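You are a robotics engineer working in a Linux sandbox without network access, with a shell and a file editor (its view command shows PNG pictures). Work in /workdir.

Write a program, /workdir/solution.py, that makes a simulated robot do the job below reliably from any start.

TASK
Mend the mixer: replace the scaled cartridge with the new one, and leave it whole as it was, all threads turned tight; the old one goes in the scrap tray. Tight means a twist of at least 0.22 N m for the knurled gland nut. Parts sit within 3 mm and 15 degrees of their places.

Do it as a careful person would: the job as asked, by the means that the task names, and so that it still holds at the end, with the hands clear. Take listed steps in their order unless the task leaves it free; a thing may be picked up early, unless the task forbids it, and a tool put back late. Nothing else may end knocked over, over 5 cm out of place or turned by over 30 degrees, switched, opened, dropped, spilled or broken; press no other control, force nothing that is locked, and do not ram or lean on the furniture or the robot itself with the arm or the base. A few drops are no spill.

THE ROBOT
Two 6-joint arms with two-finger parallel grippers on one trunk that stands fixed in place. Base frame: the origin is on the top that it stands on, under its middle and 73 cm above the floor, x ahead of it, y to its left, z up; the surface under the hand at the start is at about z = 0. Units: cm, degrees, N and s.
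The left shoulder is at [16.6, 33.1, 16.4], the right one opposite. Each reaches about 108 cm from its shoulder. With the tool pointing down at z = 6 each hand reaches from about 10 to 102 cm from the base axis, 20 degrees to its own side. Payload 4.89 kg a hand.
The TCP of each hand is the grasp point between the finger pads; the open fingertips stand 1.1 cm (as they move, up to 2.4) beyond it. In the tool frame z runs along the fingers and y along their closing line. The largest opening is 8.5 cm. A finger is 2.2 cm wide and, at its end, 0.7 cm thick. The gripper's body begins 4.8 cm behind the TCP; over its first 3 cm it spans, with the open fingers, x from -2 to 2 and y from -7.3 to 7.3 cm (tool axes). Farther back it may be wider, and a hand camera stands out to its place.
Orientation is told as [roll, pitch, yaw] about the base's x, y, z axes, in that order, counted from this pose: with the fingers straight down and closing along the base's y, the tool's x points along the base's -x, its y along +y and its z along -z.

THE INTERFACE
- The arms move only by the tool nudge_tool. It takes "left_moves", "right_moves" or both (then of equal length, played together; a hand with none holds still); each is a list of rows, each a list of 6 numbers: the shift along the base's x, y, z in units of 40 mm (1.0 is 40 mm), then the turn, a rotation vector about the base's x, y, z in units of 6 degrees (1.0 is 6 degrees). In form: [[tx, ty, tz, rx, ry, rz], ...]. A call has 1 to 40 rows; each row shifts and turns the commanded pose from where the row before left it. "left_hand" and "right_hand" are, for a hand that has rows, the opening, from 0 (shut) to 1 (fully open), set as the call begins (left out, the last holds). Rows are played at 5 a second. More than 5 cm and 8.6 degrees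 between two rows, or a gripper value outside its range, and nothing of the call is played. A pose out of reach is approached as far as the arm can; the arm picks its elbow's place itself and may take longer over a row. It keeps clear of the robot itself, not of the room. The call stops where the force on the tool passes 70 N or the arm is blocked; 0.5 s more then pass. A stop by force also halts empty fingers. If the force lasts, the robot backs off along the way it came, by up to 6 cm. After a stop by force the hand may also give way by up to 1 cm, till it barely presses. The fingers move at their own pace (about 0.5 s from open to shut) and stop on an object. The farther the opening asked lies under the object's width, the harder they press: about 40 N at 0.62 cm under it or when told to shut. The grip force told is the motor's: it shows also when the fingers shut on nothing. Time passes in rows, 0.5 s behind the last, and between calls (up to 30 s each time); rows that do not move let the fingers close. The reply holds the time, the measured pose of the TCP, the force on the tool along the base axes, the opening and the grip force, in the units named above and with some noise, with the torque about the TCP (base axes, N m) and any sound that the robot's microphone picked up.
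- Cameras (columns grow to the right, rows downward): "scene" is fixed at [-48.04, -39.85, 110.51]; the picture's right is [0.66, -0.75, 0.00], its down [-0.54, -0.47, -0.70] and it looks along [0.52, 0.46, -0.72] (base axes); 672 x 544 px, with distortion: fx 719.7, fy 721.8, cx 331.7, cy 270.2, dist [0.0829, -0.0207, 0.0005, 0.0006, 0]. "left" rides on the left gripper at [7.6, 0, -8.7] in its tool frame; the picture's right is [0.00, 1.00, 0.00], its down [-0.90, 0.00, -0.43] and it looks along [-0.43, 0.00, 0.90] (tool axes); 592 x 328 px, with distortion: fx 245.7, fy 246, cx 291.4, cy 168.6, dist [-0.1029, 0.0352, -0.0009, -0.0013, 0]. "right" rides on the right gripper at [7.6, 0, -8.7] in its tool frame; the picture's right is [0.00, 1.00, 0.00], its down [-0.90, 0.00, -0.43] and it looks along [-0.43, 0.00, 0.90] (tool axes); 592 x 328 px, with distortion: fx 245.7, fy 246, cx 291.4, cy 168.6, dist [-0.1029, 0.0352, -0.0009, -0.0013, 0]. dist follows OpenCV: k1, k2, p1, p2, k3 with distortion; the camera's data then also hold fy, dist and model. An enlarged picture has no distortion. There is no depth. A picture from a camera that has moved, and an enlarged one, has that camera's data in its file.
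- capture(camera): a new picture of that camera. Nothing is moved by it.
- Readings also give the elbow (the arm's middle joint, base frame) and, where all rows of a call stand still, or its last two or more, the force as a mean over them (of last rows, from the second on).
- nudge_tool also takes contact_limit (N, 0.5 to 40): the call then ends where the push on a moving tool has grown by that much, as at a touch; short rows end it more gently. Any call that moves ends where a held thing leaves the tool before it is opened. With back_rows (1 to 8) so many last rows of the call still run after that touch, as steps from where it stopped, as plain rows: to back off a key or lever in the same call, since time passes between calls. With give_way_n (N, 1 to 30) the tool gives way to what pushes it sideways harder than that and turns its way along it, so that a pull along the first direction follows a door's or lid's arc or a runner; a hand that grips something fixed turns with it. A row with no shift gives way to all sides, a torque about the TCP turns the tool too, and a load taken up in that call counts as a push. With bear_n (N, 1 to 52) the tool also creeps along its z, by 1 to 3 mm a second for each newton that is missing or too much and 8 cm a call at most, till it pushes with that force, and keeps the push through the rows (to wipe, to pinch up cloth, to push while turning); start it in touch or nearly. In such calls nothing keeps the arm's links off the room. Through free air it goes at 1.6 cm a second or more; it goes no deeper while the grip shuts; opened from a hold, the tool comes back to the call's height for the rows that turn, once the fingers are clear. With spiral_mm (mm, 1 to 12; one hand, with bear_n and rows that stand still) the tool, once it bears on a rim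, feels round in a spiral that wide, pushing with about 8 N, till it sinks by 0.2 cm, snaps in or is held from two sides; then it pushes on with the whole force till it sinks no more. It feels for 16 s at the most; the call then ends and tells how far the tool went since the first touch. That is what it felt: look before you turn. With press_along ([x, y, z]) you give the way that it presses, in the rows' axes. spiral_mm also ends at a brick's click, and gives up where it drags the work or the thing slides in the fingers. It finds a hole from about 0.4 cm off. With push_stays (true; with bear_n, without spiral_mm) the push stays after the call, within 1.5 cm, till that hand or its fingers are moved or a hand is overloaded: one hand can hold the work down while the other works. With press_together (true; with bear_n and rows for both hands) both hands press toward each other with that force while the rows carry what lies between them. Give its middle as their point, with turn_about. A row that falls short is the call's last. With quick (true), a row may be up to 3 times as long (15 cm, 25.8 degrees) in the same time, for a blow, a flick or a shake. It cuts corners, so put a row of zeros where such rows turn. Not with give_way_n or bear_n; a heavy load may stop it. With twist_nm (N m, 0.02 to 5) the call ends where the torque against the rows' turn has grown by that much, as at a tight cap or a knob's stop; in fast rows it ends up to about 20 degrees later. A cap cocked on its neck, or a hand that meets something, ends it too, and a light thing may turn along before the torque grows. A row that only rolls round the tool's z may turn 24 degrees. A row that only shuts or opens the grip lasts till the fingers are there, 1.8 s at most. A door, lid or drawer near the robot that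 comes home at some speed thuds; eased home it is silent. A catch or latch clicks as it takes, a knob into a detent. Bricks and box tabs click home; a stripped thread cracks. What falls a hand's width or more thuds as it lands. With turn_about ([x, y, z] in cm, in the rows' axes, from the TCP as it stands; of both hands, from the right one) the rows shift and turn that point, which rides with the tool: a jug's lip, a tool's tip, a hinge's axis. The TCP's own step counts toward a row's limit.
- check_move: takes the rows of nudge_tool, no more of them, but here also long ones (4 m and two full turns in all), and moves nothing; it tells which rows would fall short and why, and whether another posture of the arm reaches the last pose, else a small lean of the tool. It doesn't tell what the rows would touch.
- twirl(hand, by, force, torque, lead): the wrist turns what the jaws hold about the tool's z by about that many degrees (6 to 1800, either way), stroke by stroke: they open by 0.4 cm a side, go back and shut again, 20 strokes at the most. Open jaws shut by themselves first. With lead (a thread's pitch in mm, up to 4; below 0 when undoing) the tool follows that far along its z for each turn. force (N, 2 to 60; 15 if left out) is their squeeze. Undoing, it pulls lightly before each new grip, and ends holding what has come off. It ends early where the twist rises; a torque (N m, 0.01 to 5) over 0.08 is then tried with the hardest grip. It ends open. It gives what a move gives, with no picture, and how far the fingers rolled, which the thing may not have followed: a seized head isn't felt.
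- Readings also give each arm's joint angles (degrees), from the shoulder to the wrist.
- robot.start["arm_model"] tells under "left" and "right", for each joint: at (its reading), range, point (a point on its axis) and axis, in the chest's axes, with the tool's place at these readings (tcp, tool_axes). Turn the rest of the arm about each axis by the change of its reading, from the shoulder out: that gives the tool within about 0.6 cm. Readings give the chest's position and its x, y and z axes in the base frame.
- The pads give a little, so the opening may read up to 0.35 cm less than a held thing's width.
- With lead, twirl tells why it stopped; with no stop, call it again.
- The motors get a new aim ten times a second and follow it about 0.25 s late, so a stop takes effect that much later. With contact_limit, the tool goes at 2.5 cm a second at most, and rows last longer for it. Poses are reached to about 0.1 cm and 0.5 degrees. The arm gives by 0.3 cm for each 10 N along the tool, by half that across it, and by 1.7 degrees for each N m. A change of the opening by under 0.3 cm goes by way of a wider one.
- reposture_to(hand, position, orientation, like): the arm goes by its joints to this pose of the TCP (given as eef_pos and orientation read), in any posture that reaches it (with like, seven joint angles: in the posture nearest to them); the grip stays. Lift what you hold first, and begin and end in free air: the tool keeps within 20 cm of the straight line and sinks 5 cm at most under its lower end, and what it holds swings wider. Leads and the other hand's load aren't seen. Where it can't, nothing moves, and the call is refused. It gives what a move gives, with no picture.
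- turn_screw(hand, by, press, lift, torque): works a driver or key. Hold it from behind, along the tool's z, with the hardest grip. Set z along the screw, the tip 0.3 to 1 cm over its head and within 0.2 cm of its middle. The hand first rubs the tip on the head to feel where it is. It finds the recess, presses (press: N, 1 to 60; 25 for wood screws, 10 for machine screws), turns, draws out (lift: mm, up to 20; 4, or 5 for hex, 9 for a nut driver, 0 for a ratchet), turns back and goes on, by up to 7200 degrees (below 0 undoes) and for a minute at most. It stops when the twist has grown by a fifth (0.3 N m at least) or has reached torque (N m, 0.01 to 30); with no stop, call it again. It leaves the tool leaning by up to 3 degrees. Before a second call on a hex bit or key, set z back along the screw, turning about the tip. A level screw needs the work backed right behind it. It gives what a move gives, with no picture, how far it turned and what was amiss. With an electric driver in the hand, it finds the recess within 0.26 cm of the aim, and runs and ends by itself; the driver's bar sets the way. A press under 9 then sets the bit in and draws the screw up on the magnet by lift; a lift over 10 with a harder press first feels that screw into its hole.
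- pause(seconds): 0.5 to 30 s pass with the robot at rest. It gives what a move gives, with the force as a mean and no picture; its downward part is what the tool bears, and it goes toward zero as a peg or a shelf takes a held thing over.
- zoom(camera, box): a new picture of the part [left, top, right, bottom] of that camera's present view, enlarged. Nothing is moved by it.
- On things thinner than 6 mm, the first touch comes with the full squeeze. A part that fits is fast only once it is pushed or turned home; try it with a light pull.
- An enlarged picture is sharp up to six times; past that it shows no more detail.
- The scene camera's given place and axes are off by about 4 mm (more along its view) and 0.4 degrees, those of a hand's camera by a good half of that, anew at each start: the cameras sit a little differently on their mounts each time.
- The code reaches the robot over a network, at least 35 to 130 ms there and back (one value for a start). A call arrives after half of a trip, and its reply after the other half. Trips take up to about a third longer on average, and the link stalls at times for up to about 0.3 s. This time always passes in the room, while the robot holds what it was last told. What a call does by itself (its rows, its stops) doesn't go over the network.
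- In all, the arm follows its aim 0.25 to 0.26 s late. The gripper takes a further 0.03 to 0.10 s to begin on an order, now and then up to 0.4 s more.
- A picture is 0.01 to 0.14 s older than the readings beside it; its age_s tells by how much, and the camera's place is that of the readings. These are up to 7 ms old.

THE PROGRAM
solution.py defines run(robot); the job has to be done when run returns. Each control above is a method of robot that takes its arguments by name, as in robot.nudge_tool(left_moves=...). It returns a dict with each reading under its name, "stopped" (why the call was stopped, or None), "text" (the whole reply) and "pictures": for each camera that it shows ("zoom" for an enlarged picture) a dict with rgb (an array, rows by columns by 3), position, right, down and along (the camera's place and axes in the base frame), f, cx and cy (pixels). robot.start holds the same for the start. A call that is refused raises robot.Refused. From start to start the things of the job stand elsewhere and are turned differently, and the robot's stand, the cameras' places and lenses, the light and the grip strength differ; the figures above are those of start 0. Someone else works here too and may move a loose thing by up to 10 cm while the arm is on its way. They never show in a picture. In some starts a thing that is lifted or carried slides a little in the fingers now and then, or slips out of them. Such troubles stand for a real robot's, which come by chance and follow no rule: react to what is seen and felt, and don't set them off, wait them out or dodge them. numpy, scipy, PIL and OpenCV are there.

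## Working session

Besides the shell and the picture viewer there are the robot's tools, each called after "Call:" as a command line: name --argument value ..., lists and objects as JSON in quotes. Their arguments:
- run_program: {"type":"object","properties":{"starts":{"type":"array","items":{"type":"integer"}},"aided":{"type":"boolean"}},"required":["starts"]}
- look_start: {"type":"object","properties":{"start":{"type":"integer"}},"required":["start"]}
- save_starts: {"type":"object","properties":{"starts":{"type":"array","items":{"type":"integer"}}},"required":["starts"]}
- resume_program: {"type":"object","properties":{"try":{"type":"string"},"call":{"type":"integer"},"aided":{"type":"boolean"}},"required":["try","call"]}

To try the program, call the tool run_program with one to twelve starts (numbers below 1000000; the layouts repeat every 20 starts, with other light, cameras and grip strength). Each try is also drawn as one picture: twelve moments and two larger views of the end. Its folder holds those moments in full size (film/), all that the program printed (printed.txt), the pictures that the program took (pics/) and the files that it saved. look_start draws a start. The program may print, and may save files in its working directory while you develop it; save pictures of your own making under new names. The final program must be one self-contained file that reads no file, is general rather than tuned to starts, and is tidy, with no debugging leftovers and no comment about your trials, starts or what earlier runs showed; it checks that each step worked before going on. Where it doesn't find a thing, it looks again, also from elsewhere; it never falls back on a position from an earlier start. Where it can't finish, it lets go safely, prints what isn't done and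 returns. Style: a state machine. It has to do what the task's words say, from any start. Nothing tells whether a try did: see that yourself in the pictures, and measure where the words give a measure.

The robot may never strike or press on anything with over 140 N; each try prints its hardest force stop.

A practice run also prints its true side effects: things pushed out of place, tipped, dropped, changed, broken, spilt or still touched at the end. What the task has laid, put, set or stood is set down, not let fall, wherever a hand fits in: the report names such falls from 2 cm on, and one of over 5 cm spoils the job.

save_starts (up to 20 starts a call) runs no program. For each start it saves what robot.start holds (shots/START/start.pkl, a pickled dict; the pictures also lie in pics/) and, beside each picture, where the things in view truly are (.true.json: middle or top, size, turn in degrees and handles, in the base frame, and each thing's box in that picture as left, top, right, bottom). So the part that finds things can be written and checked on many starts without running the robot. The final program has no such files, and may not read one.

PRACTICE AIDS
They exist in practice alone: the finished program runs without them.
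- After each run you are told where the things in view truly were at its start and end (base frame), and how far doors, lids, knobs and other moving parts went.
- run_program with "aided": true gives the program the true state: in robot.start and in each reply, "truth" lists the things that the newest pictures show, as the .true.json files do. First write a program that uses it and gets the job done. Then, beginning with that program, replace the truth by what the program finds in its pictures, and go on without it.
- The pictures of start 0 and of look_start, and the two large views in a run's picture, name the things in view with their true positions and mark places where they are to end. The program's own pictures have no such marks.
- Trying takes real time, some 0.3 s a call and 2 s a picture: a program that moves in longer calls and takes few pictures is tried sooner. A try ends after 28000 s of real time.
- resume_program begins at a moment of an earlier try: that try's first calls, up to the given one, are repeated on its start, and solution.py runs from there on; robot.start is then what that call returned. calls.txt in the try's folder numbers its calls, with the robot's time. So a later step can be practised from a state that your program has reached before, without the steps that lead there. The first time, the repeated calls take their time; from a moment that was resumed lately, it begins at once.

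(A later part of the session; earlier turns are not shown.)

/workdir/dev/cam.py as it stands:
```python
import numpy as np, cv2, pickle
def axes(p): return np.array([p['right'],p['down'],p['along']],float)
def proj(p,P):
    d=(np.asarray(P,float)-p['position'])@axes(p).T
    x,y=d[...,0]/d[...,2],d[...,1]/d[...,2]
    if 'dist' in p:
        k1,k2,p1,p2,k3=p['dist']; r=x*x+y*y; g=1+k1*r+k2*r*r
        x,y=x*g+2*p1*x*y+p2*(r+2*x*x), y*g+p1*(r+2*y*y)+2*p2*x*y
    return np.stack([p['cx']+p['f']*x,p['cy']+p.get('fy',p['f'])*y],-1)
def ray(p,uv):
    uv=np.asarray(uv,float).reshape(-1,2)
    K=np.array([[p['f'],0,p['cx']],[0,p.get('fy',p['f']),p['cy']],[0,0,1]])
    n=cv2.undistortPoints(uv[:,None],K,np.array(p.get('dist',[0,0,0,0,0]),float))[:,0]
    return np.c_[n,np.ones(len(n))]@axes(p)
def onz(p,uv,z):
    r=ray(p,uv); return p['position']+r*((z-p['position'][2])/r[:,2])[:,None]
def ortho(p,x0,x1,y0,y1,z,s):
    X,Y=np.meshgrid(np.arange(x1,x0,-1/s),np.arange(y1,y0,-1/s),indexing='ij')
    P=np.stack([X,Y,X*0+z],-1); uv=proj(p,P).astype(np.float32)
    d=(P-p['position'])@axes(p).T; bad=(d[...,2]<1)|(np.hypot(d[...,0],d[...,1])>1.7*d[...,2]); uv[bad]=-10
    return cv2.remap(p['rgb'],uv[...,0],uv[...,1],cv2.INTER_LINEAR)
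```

View /workdir/pics/a.png

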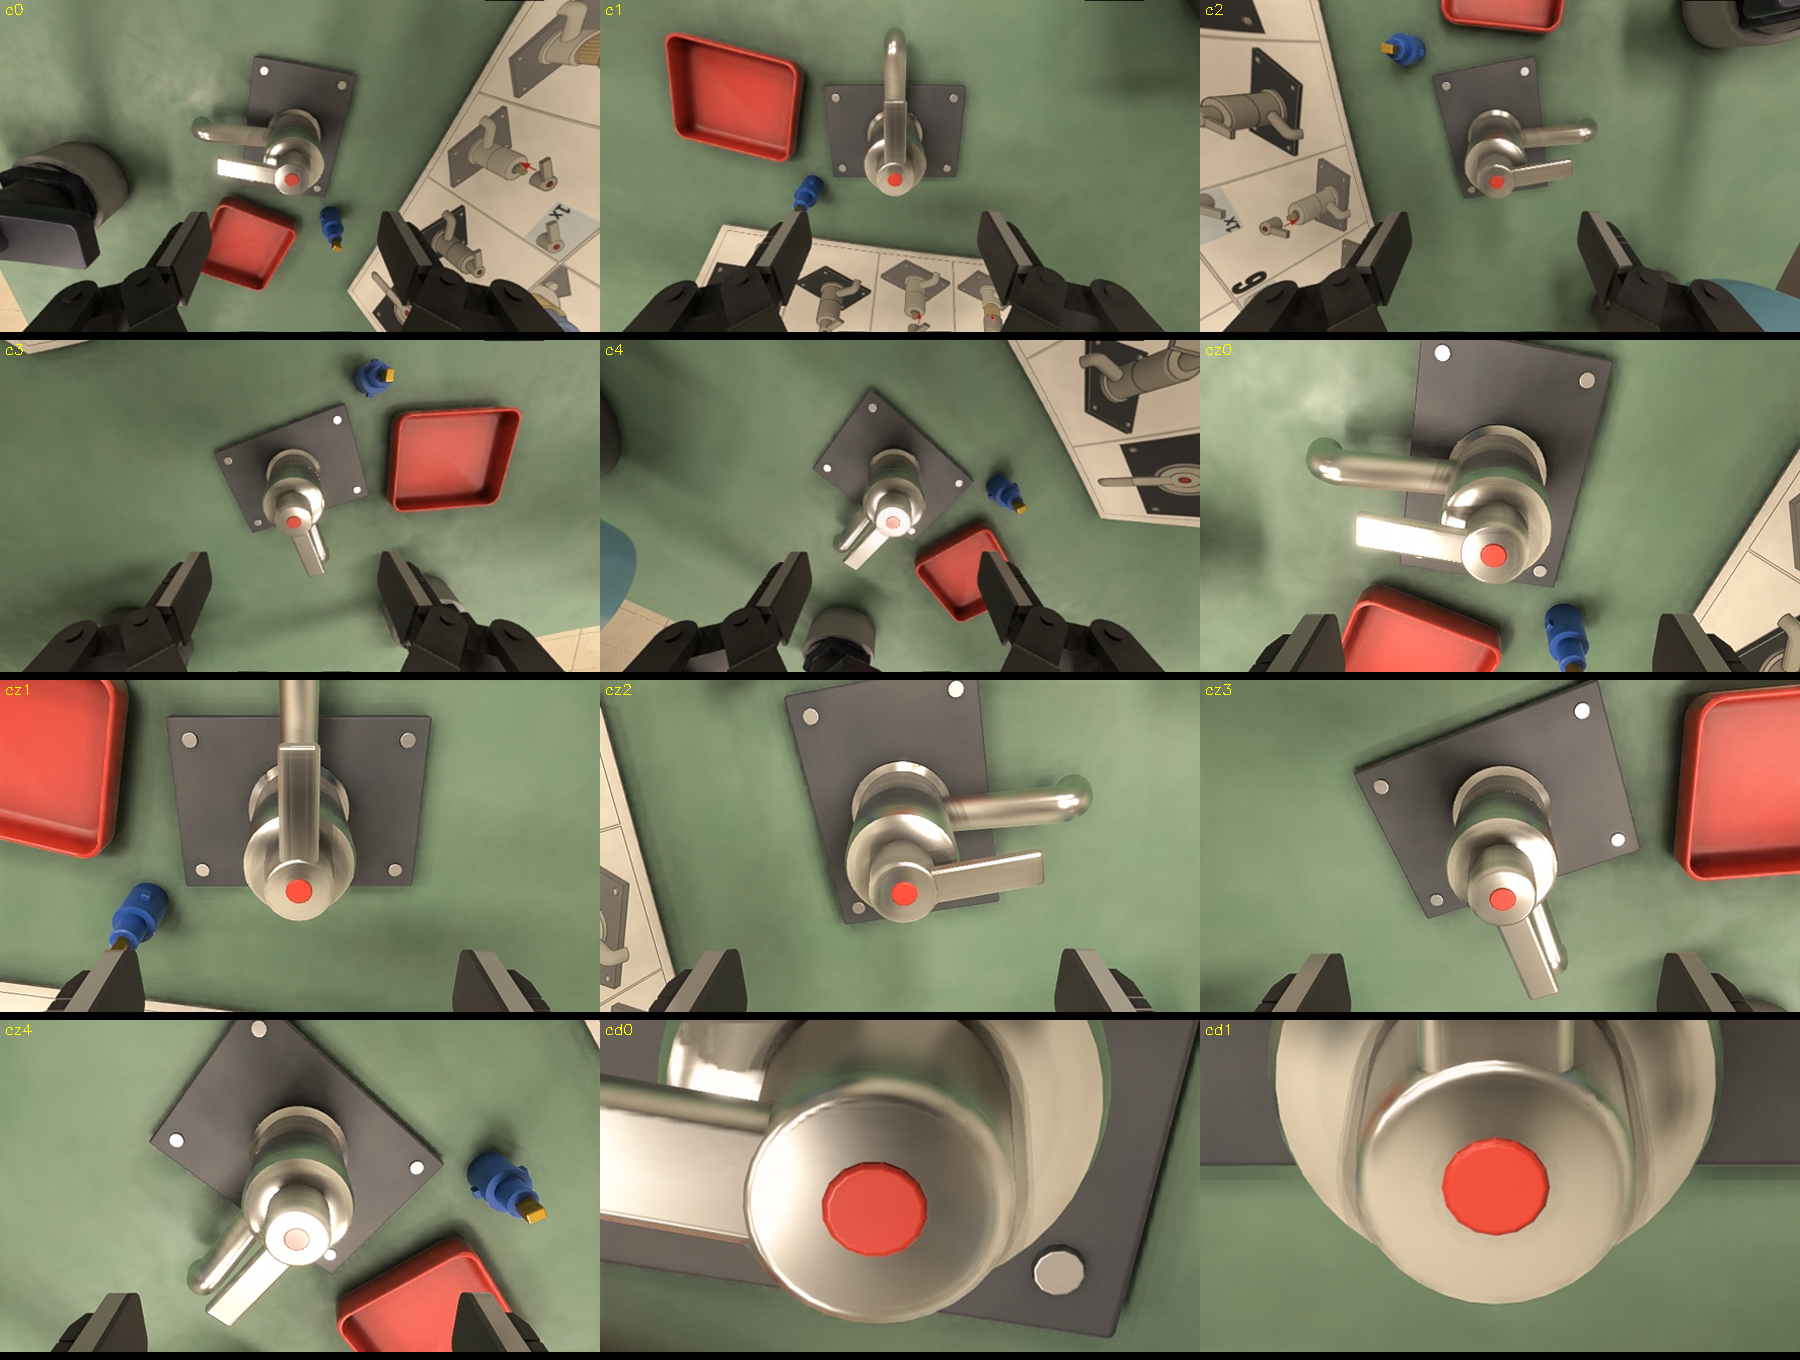

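```bash
cd /workdir; cat > dev/geo1.py <<'E'
import sys; sys.path.insert(0,'dev')
from cam import *
from scipy.optimize import least_squares
from scipy.spatial.transform import Rotation as Rot
L=lambda n: pickle.load(open(f'runs/014_start1/{n}.pkl','rb'))
M=np.array([24,10,0.])
obs=[]
man={0:[(1442-1200,353-340),(1587-1200,380-340),(1540-1200,572-340),(1493-1200,555-340)],1:[(190,60),(408,60),(202,190),(395,190),(298,211)],2:[(210,37),(355,9),(258,227),(304,213)],3:[(181,107),(382,30),(418,160),(237,220),(302,219)],4:[(259,9),(176,120),(417,147),(296,218)]}
for i,pts in man.items():
    p=L(f'cz{i}'); g=p['rgb'].astype(float)
    for k,(u,v) in enumerate(pts):
        u*=592/600;v*=592/600
        dot=k==len(pts)-1
        ch=(g[...,0]-g[...,1]) if dot else g.sum(2)
        Y,X=np.mgrid[:328,:592]; rr=np.hypot(X-u,Y-v); R=17 if dot else 11
        a=np.median(ch[rr<4]); b=np.median(ch[(rr>R-1)&(rr<R+1)])
        m=(rr<R)&(ch>(a+b)/2); c=np.array([X[m].mean(),Y[m].mean()])
        P=onz(p,c,11.1 if dot else .8)[0]-M
        obs.append((p,c,dot,np.sign(P[:2]))); print(i,np.round(P,2),np.sqrt(m.sum()/np.pi)*((P+M-p['position'])@p['along'])/p['f'])
def cor(p,x):
    A=axes(p); q=dict(p); B=Rot.from_rotvec(x[3:6]).as_matrix()@A
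    q['position']=p['position']+x[:3]@A; q['right'],q['down'],q['along']=B; return q
def res(x):
    r=[]
    for p,c,dot,s in obs:
        P=np.array([x[10],x[11],0])+M+([0,0,11.1] if dot else [s[0]*x[6],s[1]*x[7],x[8]])
        r+=list(proj(cor(p,x),P)-c)
    return np.r_[r,x[9]]
s=least_squares(res,np.r_[np.zeros(6),3.6,5,.8,0,0,0]); print(np.round(s.x,3),np.degrees(s.x[3:6]),np.round(s.fun,1))
pickle.dump(s.x[:6],open('dev/cal1.pkl','wb'))
for n in ['c1','c0','cz1','cd1']:
    p=L(n); st=p['state']; R=Rot.from_euler('xyz',st['right_orientation'],degrees=True).as_matrix()@np.diag([-1,1,-1])
    print(n,p['f'],p['cx'],p['cy'],(p['position']-st['right_eef_pos'])@R, np.round(axes(p)@R,4).tolist())
E
python3 dev/geo1.py
```

```text
0 [-3.94  5.49  0.8 ] 0.3970352644845794
0 [3.64 5.52 0.8 ] 0.4029205376132825
0 [ 3.66 -6.08  0.8 ] 0.37950221497351727
0 [-0.23 -0.2  11.1 ] 0.4434393163703886
1 [-3.66 -5.93  0.8 ] 0.39784590636901157
1 [-3.67  5.68  0.8 ] 0.3993332293526615
1 [ 3.98 -5.92  0.8 ] 0.3873775607588457
1 [3.94 5.7  0.8 ] 0.3766121380508442
1 [-0.05 -0.1  11.1 ] 0.449644543173737
2 [ 3.79 -5.61  0.8 ] 0.4131292271246886
2 [-3.81 -5.63  0.8 ] 0.4007232451478559
2 [3.69 5.91 0.8 ] 0.4261415872067362
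2 [-0.14  0.09 11.1 ] 0.4495285777245035
3 [3.46 5.9  0.8 ] 0.3957858722479786
3 [ 3.49 -5.69  0.8 ] 0.39295512586662595
3 [-4.1  -5.72  0.8 ] 0.3775456994212657
3 [-4.13  5.87  0.8 ] 0.3707848558841365
3 [-0.34  0.04 11.1 ] 0.4395284844321797
4 [3.43 5.64 0.8 ] 0.4029514089968467
4 [-4.16  5.64  0.8 ] 0.3747414446360884
4 [ 3.45 -5.94  0.8 ] 0.37264546892843814
4 [-0.39 -0.1  11.1 ] 0.4205854016728155
[ 6.200e-02 -1.230e-01  1.162e+00  2.000e-03  1.000e-03 -2.000e-03
  3.473e+00  5.298e+00  1.857e+00 -0.000e+00 -1.510e-01 -5.300e-02] [ 0.10824026  0.03951786 -0.11051501] [-0.9 -0.1 -0.7  0.1 -0.5 -0.2  1.1  0.5  0.1 -0.9  0.2 -1.1  0.2 -1.2
 -0.1 -1.1 -0.1  1.2  0.7 -0.   0.7  0.  -0.3  1.1 -1.8  0.5  0.3  0.6
  0.4  0.6  0.2  0.7  0.2  0.4 -0.9 -1.  -0.3  0.3 -0.2  0.5 -0.   0.4
  1.7 -1.2 -0. ]
c1 245.7 291.4 168.6 [ 7.69474764 -0.04298193 -8.70040868] [[0.0004, 1.0, -0.0012], [-0.9025, -0.0002, -0.4307], [-0.4307, 0.0013, 0.9025]]
c0 245.7 291.4 168.6 [ 7.58107743 -0.1487799  -8.62735357] [[0.0019, 0.9999, -0.0012], [-0.9023, 0.0012, -0.431], [-0.431, 0.0019, 0.9023]]
cz1 449.0 295.7 192.1 [ 7.69471274 -0.03298199 -8.7004085 ] [[-0.0009, 1.0, -0.0012], [-0.9026, -0.0014, -0.4306], [-0.4306, 0.0007, 0.9026]]
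cd1 1786.1 294.9 99.0 [ 7.69471274 -0.03298199 -8.7004085 ] [[-0.0014, 1.0, -0.0013], [-0.9026, -0.0018, -0.4306], [-0.4306, 0.0005, 0.9026]]
```

```bash
cd /workdir && ls -la . dev runs && cat dev/base.py dev/cam.py dev/mont.py dev/geo1.py
```

```text
.:
total 36
drwxr-xr-x  7 agent agent 4096 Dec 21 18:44 .
drwxr-xr-x 22 root  root  4096 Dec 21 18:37 ..
drwxr-xr-x  2 agent agent 4096 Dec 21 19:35 dev
drwxr-xr-x  2 agent agent 4096 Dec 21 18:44 pics
drwxr-xr-x 15 agent agent 4096 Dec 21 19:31 runs
drwxr-xr-x 22 agent agent 4096 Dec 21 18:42 shots
-rw-r--r--  1 agent agent 5007 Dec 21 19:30 solution.py
drwxr-xr-x  3 agent agent 4096 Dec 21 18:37 start0

dev:
total 76
drwxr-xr-x 2 agent agent 4096 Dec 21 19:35 .
drwxr-xr-x 7 agent agent 4096 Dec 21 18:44 ..
-rw-r--r-- 1 agent agent 3739 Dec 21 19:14 base.py
-rw-r--r-- 1 agent agent  196 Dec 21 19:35 cal1.pkl
-rw-r--r-- 1 agent agent 1139 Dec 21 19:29 cam.py
-rw-r--r-- 1 agent agent  983 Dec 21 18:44 e1.py
-rw-r--r-- 1 agent agent  955 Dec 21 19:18 e10.py
-rw-r--r-- 1 agent agent 1380 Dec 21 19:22 e11.py
-rw-r--r-- 1 agent agent 1268 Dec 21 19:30 e12.py
-rw-r--r-- 1 agent agent  883 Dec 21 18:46 e2.py
-rw-r--r-- 1 agent agent 1208 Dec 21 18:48 e3.py
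-rw-r--r-- 1 agent agent  397 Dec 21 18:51 e4.py
-rw-r--r-- 1 agent agent  936 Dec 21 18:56 e5.py
-rw-r--r-- 1 agent agent 1361 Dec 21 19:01 e6.py
-rw-r--r-- 1 agent agent 1000 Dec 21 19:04 e7.py
-rw-r--r-- 1 agent agent 1200 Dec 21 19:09 e8.py
-rw-r--r-- 1 agent agent 1094 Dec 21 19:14 e9.py
-rw-r--r-- 1 agent agent 1905 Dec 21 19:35 geo1.py
-rw-r--r-- 1 agent agent  717 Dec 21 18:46 mont.py

runs:
total 60
drwxr-xr-x 15 agent agent 4096 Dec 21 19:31 .
drwxr-xr-x  7 agent agent 4096 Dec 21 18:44 ..
drwxr-xr-x  4 agent agent 4096 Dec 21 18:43 002_start1
drwxr-xr-x  4 agent agent 4096 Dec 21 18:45 003_start1
drwxr-xr-x  4 agent agent 4096 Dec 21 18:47 004_start1
drwxr-xr-x  4 agent agent 4096 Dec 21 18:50 005_start1
drwxr-xr-x  4 agent agent 4096 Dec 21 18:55 006_start1
drwxr-xr-x  4 agent agent 4096 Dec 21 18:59 007_start1
drwxr-xr-x  4 agent agent 4096 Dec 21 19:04 008_start1
drwxr-xr-x  4 agent agent 4096 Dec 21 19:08 009_start1
drwxr-xr-x  4 agent agent 4096 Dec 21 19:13 010_start1
drwxr-xr-x  4 agent agent 4096 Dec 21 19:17 011_start1
drwxr-xr-x  4 agent agent 4096 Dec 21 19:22 012_start1
drwxr-xr-x  4 agent agent 4096 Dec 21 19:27 013_start1
drwxr-xr-x  4 agent agent 4096 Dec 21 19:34 014_start1
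import numpy as np, cv2, json, pickle, time
from scipy.spatial.transform import Rotation as Rot
R0=np.diag([-1.,1,-1])
def ori2R(o): return Rot.from_euler('xyz',o,degrees=True).as_matrix()
class Dev:
    def __init__(s,robot):
        s.r=robot; s.last=robot.start; s.n=0
    def pose(s,h): return np.array(s.last[h+'_eef_pos'],float), ori2R(s.last[h+'_orientation'])
    def call(s,name,quiet=False,**k):
        r=getattr(s.r,name)(**k)
        if 'right_eef_pos' in r: s.last=r
        if not quiet:
            kk={a:b for a,b in k.items() if 'moves' not in a}
            print('>>',name,kk); s.show(r)
        return r
    def show(s,r,hands=('right',)):
        out=[]
        for l in r['text'].split('\n'):
            if l.startswith(('chest','left_elbow','right_elbow','right_joint','right joints','left joints')) or (l.startswith('left_') and 'left' not in hands): continue
            out.append(l.replace("the force on the tool changed by as much as was asked; the commanded pose now lies on the row's line, as far along as the tool got",'CONTACT').replace('right_','').replace('contact_force','F').replace('ft_torque','T').replace('orientation','o').replace('gripper_force','gf').replace('eef_pos','p'))
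        print('   ',' | '.join(out))
    def rows(s,h,pos,ori,step=4.0,astep=8.0):
        p,R=s.pose(h)
        d=np.array(pos,float)-p
        Rt=ori2R(ori) if np.ndim(ori)==1 else ori
        rv=Rot.from_matrix(Rt@R.T).as_rotvec(degrees=True)
        n=int(max(1,np.ceil(np.linalg.norm(d)/step),np.ceil(np.linalg.norm(rv)/astep)))
        return [list(d/n/4)+list(rv/n/6)]*n
    def go(s,h,pos,ori=(0,0,0),hand=None,step=4.0,quiet=False,**k):
        rows=s.rows(h,pos,ori,step)
        while rows:
            kw={h+'_moves':rows[:40]}; rows=rows[40:]
            if hand is not None: kw[h+'_hand']=hand
            r=s.call('nudge_tool',quiet=quiet,**kw,**k)
        return r
    def grip(s,h,w):
        return s.call('nudge_tool',**{h+'_moves':[[0]*6]*3,h+'_hand':w/8.5})
    def save(s,name,r,key):
        p=r['pictures'][key]
        cv2.imwrite(name+'.png',p['rgb'][:,:,::-1])
        q=dict(p); q['state']={k:v for k,v in s.last.items() if k not in('pictures','text','arm_model')}; q['truth']=r.get('truth')
        pickle.dump(q,open(name+'.pkl','wb'))
        return p
    def cap(s,cam,name):
        r=s.r.capture(camera=cam); return s.save(name,r,cam)
    def zoom(s,cam,box,name):
        r=s.r.zoom(camera=cam,box=[int(b) for b in box]); 
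        if 0: 
            for t in r['truth']:
                if 'centre' in t and 'leaf' not in t['name'] and 'tray' not in t['name']: print('  truth',list(t.values()))
        return s.save(name,r,'zoom')
    def zoom_at(s,cam,P,half,name):
        p=s.r.capture(camera=cam)['pictures'][cam]
        d=np.array(P)-p['position']; z=d@p['along']
        u=p['cx']+p['f']*(d@p['right'])/z; v=p['cy']+p['f']*(d@p['down'])/z
        H,W=p['rgb'].shape[:2]
        a=half*p['f']/z; b=a*W/H
        return s.zoom(cam,[max(0,u-b),max(0,v-a),min(W,u+b),min(H,v+a)],name)
    def goto(s,h,pos,ori=(0,0,0),hand=None,step=4.0):
        s.go(h,pos,ori,hand,step,quiet=True); return s.go(h,pos,ori,hand,step=1)
    def truth(s,cam='right'):
        r=s.r.capture(camera=cam)
        for t in r['truth']:
            if 'centre' in t and 'leaf' not in t['name'] and 'tray' not in t['name']: print('  truth',list(t.values()))
    def tr(s,name,cam='right'):
        r=s.r.capture(camera=cam)
        t=[t for t in r['truth'] if name in t['name'] and 'centre' in t]
        if not t:
            r=s.r.capture(camera='scene'); t=[t for t in r['truth'] if name in t['name'] and 'centre' in t]
        print('   TRUE',[list(x.values()) for x in t]); return t[0] if t else None
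import numpy as np, cv2, pickle
def axes(p): return np.array([p['right'],p['down'],p['along']],float)
def proj(p,P):
    d=(np.asarray(P,float)-p['position'])@axes(p).T
    x,y=d[...,0]/d[...,2],d[...,1]/d[...,2]
    if 'dist' in p:
        k1,k2,p1,p2,k3=p['dist']; r=x*x+y*y; g=1+k1*r+k2*r*r
        x,y=x*g+2*p1*x*y+p2*(r+2*x*x), y*g+p1*(r+2*y*y)+2*p2*x*y
    return np.stack([p['cx']+p['f']*x,p['cy']+p.get('fy',p['f'])*y],-1)
def ray(p,uv):
    uv=np.asarray(uv,float).reshape(-1,2)
    K=np.array([[p['f'],0,p['cx']],[0,p.get('fy',p['f']),p['cy']],[0,0,1]])
    n=cv2.undistortPoints(uv[:,None],K,np.array(p.get('dist',[0,0,0,0,0]),float))[:,0]
    return np.c_[n,np.ones(len(n))]@axes(p)
def onz(p,uv,z):
    r=ray(p,uv); return p['position']+r*((z-p['position'][2])/r[:,2])[:,None]
def ortho(p,x0,x1,y0,y1,z,s):
    X,Y=np.meshgrid(np.arange(x1,x0,-1/s),np.arange(y1,y0,-1/s),indexing='ij')
    P=np.stack([X,Y,X*0+z],-1); uv=proj(p,P).astype(np.float32)
    d=(P-p['position'])@axes(p).T; bad=(d[...,2]<1)|(np.hypot(d[...,0],d[...,1])>1.7*d[...,2]); uv[bad]=-10
    return cv2.remap(p['rgb'],uv[...,0],uv[...,1],cv2.INTER_LINEAR)
import sys,cv2,numpy as np,glob,os
d=sys.argv[1]; names=sys.argv[2:]
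cols=int(os.environ.get('C',3)); W=int(os.environ.get('W',600)); H=int(os.environ.get('H',400))
ims=[]
for n in names:
  for f in sorted(glob.glob(os.path.join(d,n+'.png'))):
    im=cv2.imread(f); s=min(W/im.shape[1],H/im.shape[0]); im=cv2.resize(im,None,fx=s,fy=s,interpolation=cv2.INTER_AREA if s<1 else cv2.INTER_CUBIC)
    c=np.zeros((H,W,3),np.uint8); c[:im.shape[0],:im.shape[1]]=im[:H,:W]
    cv2.putText(c,os.path.basename(f)[:-4],(4,14),0,.5,(0,255,255),1); ims.append(c)
while len(ims)%cols: ims.append(ims[0]*0)
cv2.imwrite(os.environ.get('O','/workdir/pics/a.png'),np.vstack([np.hstack(ims[i:i+cols]) for i in range(0,len(ims),cols)]))
import sys; sys.path.insert(0,'dev')
from cam import *
from scipy.optimize import least_squares
from scipy.spatial.transform import Rotation as Rot
L=lambda n: pickle.load(open(f'runs/014_start1/{n}.pkl','rb'))
M=np.array([24,10,0.])
obs=[]
man={0:[(1442-1200,353-340),(1587-1200,380-340),(1540-1200,572-340),(1493-1200,555-340)],1:[(190,60),(408,60),(202,190),(395,190),(298,211)],2:[(210,37),(355,9),(258,227),(304,213)],3:[(181,107),(382,30),(418,160),(237,220),(302,219)],4:[(259,9),(176,120),(417,147),(296,218)]}
for i,pts in man.items():
    p=L(f'cz{i}'); g=p['rgb'].astype(float)
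    for k,(u,v) in enumerate(pts):
        u*=592/600;v*=592/600
        dot=k==len(pts)-1
        ch=(g[...,0]-g[...,1]) if dot else g.sum(2)
        Y,X=np.mgrid[:328,:592]; rr=np.hypot(X-u,Y-v); R=17 if dot else 11
        a=np.median(ch[rr<4]); b=np.median(ch[(rr>R-1)&(rr<R+1)])
        m=(rr<R)&(ch>(a+b)/2); c=np.array([X[m].mean(),Y[m].mean()])
        P=onz(p,c,11.1 if dot else .8)[0]-M
        obs.append((p,c,dot,np.sign(P[:2]))); print(i,np.round(P,2),np.sqrt(m.sum()/np.pi)*((P+M-p['position'])@p['along'])/p['f'])
def cor(p,x):
    A=axes(p); q=dict(p); B=Rot.from_rotvec(x[3:6]).as_matrix()@A
    q['position']=p['position']+x[:3]@A; q['right'],q['down'],q['along']=B; return q
def res(x):
    r=[]
    for p,c,dot,s in obs:
        P=np.array([x[10],x[11],0])+M+([0,0,11.1] if dot else [s[0]*x[6],s[1]*x[7],x[8]])
        r+=list(proj(cor(p,x),P)-c)
    return np.r_[r,x[9]]
s=least_squares(res,np.r_[np.zeros(6),3.6,5,.8,0,0,0]); print(np.round(s.x,3),np.degrees(s.x[3:6]),np.round(s.fun,1))
pickle.dump(s.x[:6],open('dev/cal1.pkl','wb'))
for n in ['c1','c0','cz1','cd1']:
    p=L(n); st=p['state']; R=Rot.from_euler('xyz',st['right_orientation'],degrees=True).as_matrix()@np.diag([-1,1,-1])
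    print(n,p['f'],p['cx'],p['cy'],(p['position']-st['right_eef_pos'])@R, np.round(axes(p)@R,4).tolist())
```

```bash
cd /workdir && cat dev/e12.py; ls runs/014*; cat runs/014*/printed.txt | head -80
```

```text
def run(robot):
    D=Dev(robot); h='right'
    cmd=[D.pose(h)[0],0.]
    def mv(p,yaw=None,step=4.,tail=0,**k):
        yaw=cmd[1] if yaw is None else yaw
        d=np.array(p)-cmd[0]; n=int(max(1,np.ceil(np.linalg.norm(d)/step),np.ceil(abs(yaw-cmd[1])/8)))
        r=D.call('nudge_tool',quiet=True,right_moves=[list(d/n/4)+[0,0,(yaw-cmd[1])/n/6]]*n+[[0]*6]*tail,**k)
        cmd[0]=np.array(p,float);cmd[1]=yaw
        print(p,yaw,step,tail,'err',np.round(D.pose(h)[0]-p,2),r['right_orientation'],r['stopped'])
    mv([30,-4,38]); mv([30,-4,38]); mv([24,10,30]); mv([24,10,30],tail=3)
    for i,y in enumerate([-80,0,80,160,220]):
        mv([24,10,17],y); D.cap(h,f'c{i}'); D.zoom_at(h,[24,10,7],7,f'cz{i}'); D.zoom_at(h,[24,10,11.1],1.5,f'cd{i}')
    mv([24,10,17],0)
    rng=np.random.default_rng(0)
    for k in range(4):
        mv([24+rng.normal()*6,-10,20]); mv([24,10,20]); mv([24,10,18],step=1); mv([24,10,17],step=.2); mv([24,10,16],step=.2); mv([24,10,15.9]); mv([24,10,14],step=.2,contact_limit=5);mv([24,10,14]);mv([24,10,20])
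    mv([24,-18,20]);mv([24,-18,4])
    for w in [8.5,6.5,4.7,2.6,1.0,0]:
        D.go(h,[24,-18,3.2],hand=w/8.5,quiet=True);D.go(h,[24,-18,.5],step=.1,contact_limit=3); D.cap(h,f'w{w}')
        D.go(h,[24,-18,3.5],quiet=True)
c0.pkl
c0.png
c1.pkl
c1.png
c2.pkl
c2.png
c3.pkl
c3.png
c4.pkl
c4.png
calls.txt
cd0.pkl
cd0.png
cd1.pkl
cd1.png
cd2.pkl
cd2.png
cd3.pkl
cd3.png
cd4.pkl
cd4.png
cz0.pkl
cz0.png
cz1.pkl
cz1.png
cz2.pkl
cz2.png
cz3.pkl
cz3.png
cz4.pkl
cz4.png
film
film.png
pics
printed.txt
solution.py
w0.pkl
w0.png
w1.0.pkl
w1.0.png
w2.6.pkl
w2.6.png
w4.7.pkl
w4.7.png
w6.5.pkl
w6.5.png
w8.5.pkl
w8.5.png
[30, -4, 38] 0.0 4.0 0 err [ 0.08 -0.23  0.1 ] [0.0, -0.1, 0.0] None
[30, -4, 38] 0.0 4.0 0 err [ 0.12 -0.2   0.09] [0.0, 0.0, 0.0] None
[24, 10, 30] 0.0 4.0 0 err [0.15 0.14 0.  ] [-0.2, -0.1, 0.0] None
[24, 10, 30] 0.0 4.0 3 err [ 0.16  0.1  -0.01] [0.0, 0.0, 0.0] None
[24, 10, 17] -80 4.0 0 err [ 0.09 -0.06  0.15] [0.2, 0.1, -80.0] None
[24, 10, 17] 0 4.0 0 err [ 0.01 -0.03  0.  ] [0.0, -0.3, 0.2] None
[24, 10, 17] 80 4.0 0 err [ 0.02 -0.06 -0.06] [-0.1, -0.1, 80.1] None
[24, 10, 17] 160 4.0 0 err [-0.05 -0.07  0.04] [0.1, -0.1, 160.1] None
[24, 10, 17] 220 4.0 0 err [ 0.03 -0.03 -0.03] [0.1, -0.2, -139.8] None
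[24, 10, 17] 0 4.0 0 err [ 0.04  0.08 -0.04] [0.0, 0.1, -0.1] None
[24.75438132656036, -10, 20] 0 4.0 0 err [0.11 0.   0.09] [0.4, 0.1, 0.1] None
[24, 10, 20] 0 4.0 0 err [-0.27  0.04 -0.21] [-0.2, 0.1, 0.1] None
[24, 10, 18] 0 1 0 err [-0.11  0.   -0.08] [0.0, 0.1, 0.1] None
[24, 10, 17] 0 0.2 0 err [-0.03 -0.07  0.03] [0.1, 0.1, 0.1] None
[24, 10, 16] 0 0.2 0 err [-0.04 -0.07  0.  ] [0.0, 0.1, 0.1] None
[24, 10, 15.9] 0 4.0 0 err [ 0.05 -0.01  0.03] [0.0, 0.1, 0.1] None
[24, 10, 14] 0 0.2 0 err [ 0.02 -0.03  0.07] [0.0, 0.1, 0.1] None
[24, 10, 14] 0 4.0 0 err [ 0.03 -0.02  0.08] [0.0, 0.1, 0.1] None
[24, 10, 20] 0 4.0 0 err [ 0.07  0.01 -0.07] [0.1, 0.1, 0.1] None
[23.207370820252187, -10, 20] 0 4.0 0 err [-0.06 -0.01  0.03] [0.4, 0.1, 0.1] None
[24, 10, 20] 0 4.0 0 err [-0.06  0.1  -0.15] [-0.2, 0.1, 0.1] None
[24, 10, 18] 0 1 0 err [ 0.03  0.03 -0.11] [0.0, 0.1, 0.1] None
[24, 10, 17] 0 0.2 0 err [-0.03 -0.02 -0.04] [0.0, 0.1, 0.1] None
[24, 10, 16] 0 0.2 0 err [-0.03 -0.04 -0.03] [0.0, 0.1, 0.1] None
[24, 10, 15.9] 0 4.0 0 err [ 0.04  0.02 -0.05] [0.0, 0.1, 0.1] None
[24, 10, 14] 0 0.2 0 err [-0.01  0.1   0.  ] [0.0, 0.1, 0.1] None
[24, 10, 14] 0 4.0 0 err [-0.01  0.1   0.02] [0.0, 0.1, 0.1] None
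[24, 10, 20] 0 4.0 0 err [ 0.13  0.07 -0.09] [0.1, 0.1, 0.1] None
[27.84253590265969, -10, 20] 0 4.0 0 err [-0.03 -0.05 -0.25] [0.4, 0.1, 0.1] None
[24, 10, 20] 0 4.0 0 err [-0.08  0.02 -0.21] [-0.2, 0.1, 0.1] None
[24, 10, 18] 0 1 0 err [-0.12 -0.02  0.  ] [0.0, 0.1, 0.1] None
[24, 10, 17] 0 0.2 0 err [-0.05  0.05  0.  ] [0.0, 0.1, 0.1] None
[24, 10, 16] 0 0.2 0 err [ 0.   -0.09 -0.04] [0.0, 0.1, 0.1] None
[24, 10, 15.9] 0 4.0 0 err [-0.05  0.   -0.03] [0.0, 0.1, 0.1] None
[24, 10, 14] 0 0.2 0 err [ 0.02  0.03 -0.05] [0.0, 0.1, 0.1] None
[24, 10, 14] 0 4.0 0 err [ 0.02  0.03 -0.04] [0.0, 0.1, 0.1] None
[24, 10, 20] 0 4.0 0 err [ 0.03 -0.13 -0.04] [0.1, 0.1, 0.1] None
[24.62940070291824, -10, 20] 0 4.0 0 err [ 0.08 -0.09 -0.07] [0.4, 0.1, 0.1] None
[24, 10, 20] 0 4.0 0 err [-0.12 -0.18 -0.2 ] [-0.2, 0.1, 0.1] None
[24, 10, 18] 0 1 0 err [ 0.02 -0.06 -0.01] [0.0, 0.1, 0.1] None
[24, 10, 17] 0 0.2 0 err [0.03 0.03 0.01] [0.0, 0.1, 0.1] None
[24, 10, 16] 0 0.2 0 err [ 0.02  0.   -0.02] [0.0, 0.1, 0.1] None
[24, 10, 15.9] 0 4.0 0 err [ 0.04 -0.01 -0.02] [0.0, 0.1, 0.1] None
[24, 10, 14] 0 0.2 0 err [ 0.02 -0.05  0.  ] [0.0, 0.1, 0.1] None
[24, 10, 14] 0 4.0 0 err [ 0.03 -0.04  0.01] [0.0, 0.1, 0.1] None
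[24, 10, 20] 0 4.0 0 err [ 0.18  0.   -0.03] [0.1, 0.1, 0.1] None
[24, -18, 20] 0 4.0 0 err [0.11 0.14 0.05] [0.5, 0.1, 0.1] None
[24, -18, 4] 0 4.0 0 err [-0.06  0.11 -0.01] [-0.1, 0.3, 0.1] None
>> nudge_tool {'contact_limit': 3}
    t: 85.2 | p: [24.05, -18.13, 2.95] | o: [0.4, -0.3, -0.4] | F: [-0.2, -0.6, 0.3] | T: [0.04, -0.03, 0.01] | width: 8.53 | gf: 0.3 | stopped in row 5 (right hand): CONTACT
>> nudge_tool {'contact_limit': 3}
    t: 90.8 | p: [24.01, -17.97, 1.77] | o: [0.1, 0.1, 0.1] | F: [-0.5, 0.9, 0.1] | T: [-0.03, -0.02, 0.0] | width: 6.52 | gf: 0.0 | stopped in row 16 (right hand): CONTACT
>> nudge_tool {'contact_limit': 3}
    t: 95.5 | p: [23.99, -17.97, 2.16] | o: [-0.3, 0.1, 0.1] | F: [-0.1, 0.7, 1.6] | T: [-0.02, 0.02, -0.01] | width: 4.71 | gf: 0.1 | stopped in row 12 (right hand): CONTACT
>> nudge_tool {'contact_limit': 3}
    t: 100.0 | p: [24.11, -18.06, 2.39] | o: [-0.3, 0.1, 0.1] | F: [-0.3, 0.3, 0.3] | T: [0.03, 0.0, 0.02] | width: 2.61 | gf: 0.0 | stopped in row 11 (right hand): CONTACT
>> nudge_tool {'contact_limit': 3}
    t: 104.1 | p: [24.05, -18.0, 2.43] | o: [0.1, 0.4, 0.1] | F: [0.3, 0.5, 0.8] | T: [-0.03, -0.02, -0.03] | width: 0.98 | gf: 0.1 | stopped in row 9 (right hand): CONTACT
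>> nudge_tool {'contact_limit': 3}
    t: 109.0 | p: [24.08, -17.97, 2.4] | o: [-0.1, 0.2, 0.0] | F: [-0.8, 0.3, 0.3] | T: [-0.01, 0.02, 0.0] | width: 0.0 | gf: 25.5 | stopped in row 11 (right hand): CONTACT
```

```bash
cd /workdir && cat > /tmp/a.py <<'E'
import sys; sys.path.insert(0,'dev')
from cam import *
from scipy.spatial.transform import Rotation as Rot
np.set_printoptions(precision=3,suppress=True,linewidth=200)
L=lambda n: pickle.load(open(f'runs/014_start1/{n}.pkl','rb'))
for n in [a+str(i) for i in range(5) for a in ['c','cz','cd']]+['w0','w8.5']:
    p=L(n); st=p['state']; R=Rot.from_euler('xyz',st['right_orientation'],degrees=True).as_matrix()@np.diag([-1,1,-1])
    print(n,st['right_eef_pos'],st['right_orientation'],(p['position']-st['right_eef_pos'])@R, (axes(p)@R).ravel(), {k:v for k,v in p.items() if k not in ('rgb','state','truth','position','right','down','along')})
print(L('c1')['position'],L('c1')['right'],L('c1')['along'])
print(L('c1')['truth'])
E
python3 /tmp/a.py; ls runs/014_start1/pics | head; cat runs/014_start1/pics/$(ls runs/014_start1/pics | grep json | sed -n 5p)
```

```text
c0 [24.09, 9.94, 17.15] [0.2, 0.1, -80.0] [ 7.581 -0.149 -8.627] [ 0.002  1.    -0.001 -0.902  0.001 -0.431 -0.431  0.002  0.902] {'f': 245.7, 'cx': 291.4, 'cy': 168.6, 'fy': 246.0, 'dist': array([-0.103,  0.035, -0.001, -0.001,  0.   ]), 'model': 'radial', 'age_s': 0.049}
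cz0 [24.09, 9.94, 17.15] [0.2, 0.1, -80.0] [ 7.585 -0.168 -8.627] [ 0.003  1.    -0.002 -0.902  0.002 -0.431 -0.431  0.003  0.902] {'f': 448.7, 'cx': 295.7, 'cy': 196.1, 'age_s': 0.035}
cd0 [24.09, 9.94, 17.15] [0.2, 0.1, -80.0] [ 7.575 -0.17  -8.637] [ 0.004  1.    -0.002 -0.902  0.003 -0.431 -0.431  0.003  0.902] {'f': 1786.1, 'cx': 294.9, 'cy': 121.0, 'age_s': 0.031}
c1 [24.01, 9.97, 17.0] [0.0, -0.3, 0.2] [ 7.695 -0.043 -8.7  ] [ 0.     1.    -0.001 -0.902 -0.    -0.431 -0.431  0.001  0.902] {'f': 245.7, 'cx': 291.4, 'cy': 168.6, 'fy': 246.0, 'dist': array([-0.103,  0.035, -0.001, -0.001,  0.   ]), 'model': 'radial', 'age_s': 0.046}
cz1 [24.01, 9.97, 17.0] [0.0, -0.3, 0.2] [ 7.695 -0.033 -8.7  ] [-0.001  1.    -0.001 -0.903 -0.001 -0.431 -0.431  0.001  0.903] {'f': 449.0, 'cx': 295.7, 'cy': 192.1, 'age_s': 0.043}
cd1 [24.01, 9.97, 17.0] [0.0, -0.3, 0.2] [ 7.695 -0.033 -8.7  ] [-0.001  1.    -0.001 -0.903 -0.002 -0.431 -0.431  0.     0.903] {'f': 1786.1, 'cx': 294.9, 'cy': 99.0, 'age_s': 0.029}
c2 [24.02, 9.94, 16.94] [-0.1, -0.1, 80.1] [ 7.631  0.112 -8.724] [ 0.001  1.     0.001 -0.902  0.001 -0.431 -0.431 -0.     0.903] {'f': 245.7, 'cx': 291.4, 'cy': 168.6, 'fy': 246.0, 'dist': array([-0.103,  0.035, -0.001, -0.001,  0.   ]), 'model': 'radial', 'age_s': 0.044}
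cz2 [24.02, 9.94, 16.94] [-0.1, -0.1, 80.1] [ 7.634  0.132 -8.744] [-0.     1.     0.001 -0.902 -0.    -0.431 -0.431 -0.001  0.903] {'f': 448.9, 'cx': 297.8, 'cy': 191.3, 'age_s': 0.04}
cd2 [24.02, 9.94, 16.94] [-0.1, -0.1, 80.1] [ 7.634  0.132 -8.744] [-0.001  1.     0.001 -0.903 -0.001 -0.431 -0.431 -0.001  0.903] {'f': 1786.9, 'cx': 309.5, 'cy': 98.9, 'age_s': 0.036}
c3 [23.95, 9.93, 17.04] [0.1, -0.1, 160.1] [ 7.494  0.105 -8.663] [-0.001  1.     0.002 -0.903  0.    -0.43  -0.43  -0.002  0.903] {'f': 245.7, 'cx': 291.4, 'cy': 168.6, 'fy': 246.0, 'dist': array([-0.103,  0.035, -0.001, -0.001,  0.   ]), 'model': 'radial', 'age_s': 0.041}
cz3 [23.95, 9.93, 17.04] [0.1, -0.1, 160.1] [ 7.497  0.114 -8.673] [-0.002  1.     0.002 -0.903 -0.001 -0.43  -0.43  -0.002  0.903] {'f': 446.5, 'cx': 300.8, 'cy': 195.9, 'age_s': 0.041}
cd3 [23.95, 9.93, 17.04] [0.1, -0.1, 160.1] [ 7.497  0.114 -8.663] [-0.002  1.     0.002 -0.903 -0.001 -0.43  -0.43  -0.003  0.903] {'f': 1786.1, 'cx': 316.9, 'cy': 121.0, 'age_s': 0.037}
c4 [24.03, 9.97, 16.97] [0.1, -0.2, -139.8] [ 7.414 -0.057 -8.676] [-0.     1.    -0.001 -0.903 -0.001 -0.429 -0.429  0.001  0.903] {'f': 245.7, 'cx': 291.4, 'cy': 168.6, 'fy': 246.0, 'dist': array([-0.103,  0.035, -0.001, -0.001,  0.   ]), 'model': 'radial', 'age_s': 0.043}
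cz4 [24.03, 9.97, 16.97] [0.1, -0.2, -139.8] [ 7.416 -0.042 -8.676] [-0.002  1.    -0.001 -0.903 -0.002 -0.429 -0.429  0.     0.903] {'f': 444.1, 'cx': 296.7, 'cy': 195.8, 'age_s': 0.039}
cd4 [24.03, 9.97, 16.97] [0.1, -0.2, -139.8] [ 7.409 -0.035 -8.676] [-0.002  1.    -0.001 -0.903 -0.002 -0.429 -0.429  0.     0.903] {'f': 1786.9, 'cx': 302.3, 'cy': 121.0, 'age_s': 0.035}
w0 [24.08, -17.97, 2.4] [-0.1, 0.2, 0.0] [ 7.73  -0.075 -8.693] [ 0.     1.    -0.    -0.902  0.    -0.432 -0.432  0.001  0.902] {'f': 245.7, 'cx': 291.4, 'cy': 168.6, 'fy': 246.0, 'dist': array([-0.103,  0.035, -0.001, -0.001,  0.   ]), 'model': 'radial', 'age_s': 0.055}
w8.5 [24.05, -18.13, 2.95] [0.4, -0.3, -0.4] [ 7.704 -0.053 -8.691] [ 0.001  1.    -0.001 -0.902  0.001 -0.432 -0.432  0.001  0.902] {'f': 245.7, 'cx': 291.4, 'cy': 168.6, 'fy': 246.0, 'dist': array([-0.103,  0.035, -0.001, -0.001,  0.   ]), 'model': 'radial', 'age_s': 0.027}
[16.27  9.9  25.66] [-0.004  1.     0.001] [ 0.435  0.003 -0.9  ]
[{'name': 'new cartridge', 'centre': [30.3, 0.4, 3.2], 'size': [3.1, 2.5, 6.4], 'yaw': -23.0, 'tilt': 0, 'foot_top_z': [0.0, 6.4]}, {'name': 'mixer lever', 'centre': [22.0, 10.0, 10.0], 'size': [2.6, 6.5, 2.1], 'yaw': -90.0, 'tilt': 2, 'foot_top_z': [8.8, 11.2]}, {'name': 'chrome dome', 'centre': [24.0, 10.0, 6.9], 'size': [4.7, 4.7, 3.9], 'yaw': -90.0, 'tilt': 0, 'foot_top_z': [5.0, 8.9]}, {'name': 'scrap tray', 'top': [20.3, -5.6, 0.4], 'size': [11.4, 9.4], 'yaw': -105.0}, {'name': 'scrap tray', 'centre': [20.3, -5.6, 1.3], 'size': [12.0, 10.0, 2.5], 'yaw': -105.0, 'tilt': 0, 'foot_top_z': [0.0, 2.5]}, {'name': 'mixer leaflet', 'centre': [49.1, 6.5, 13.3], 'size': [42.0, 19.3, 26.5], 'yaw': -100.0, 'tilt': 0, 'foot_top_z': [0.0, 26.5]}]
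000_left.json
000_left.png
000_right.json
000_right.png
000_scene.json
000_scene.png
007_right.json
007_right.png
008_right.json
008_right.png
{"position": [22.59, 17.36, 25.79], "right": [0.9843, 0.1765, 0.005], "down": [0.1573, -0.8893, 0.4294], "along": [0.0801, -0.4219, -0.903], "f": 245.7, "cx": 291.4, "cy": 168.6, "fy": 246.0, "dist": [-0.1029, 0.0352, -0.0009, -0.0013, 0], "model": "radial", "age_s": 0.035}
```

```bash
cd /workdir && C=3 W=592 H=328 python3 dev/mont.py runs/014_start1 'c?' 'cz?' 'cd1' 'w2.6'
```

```text
(no output)
```

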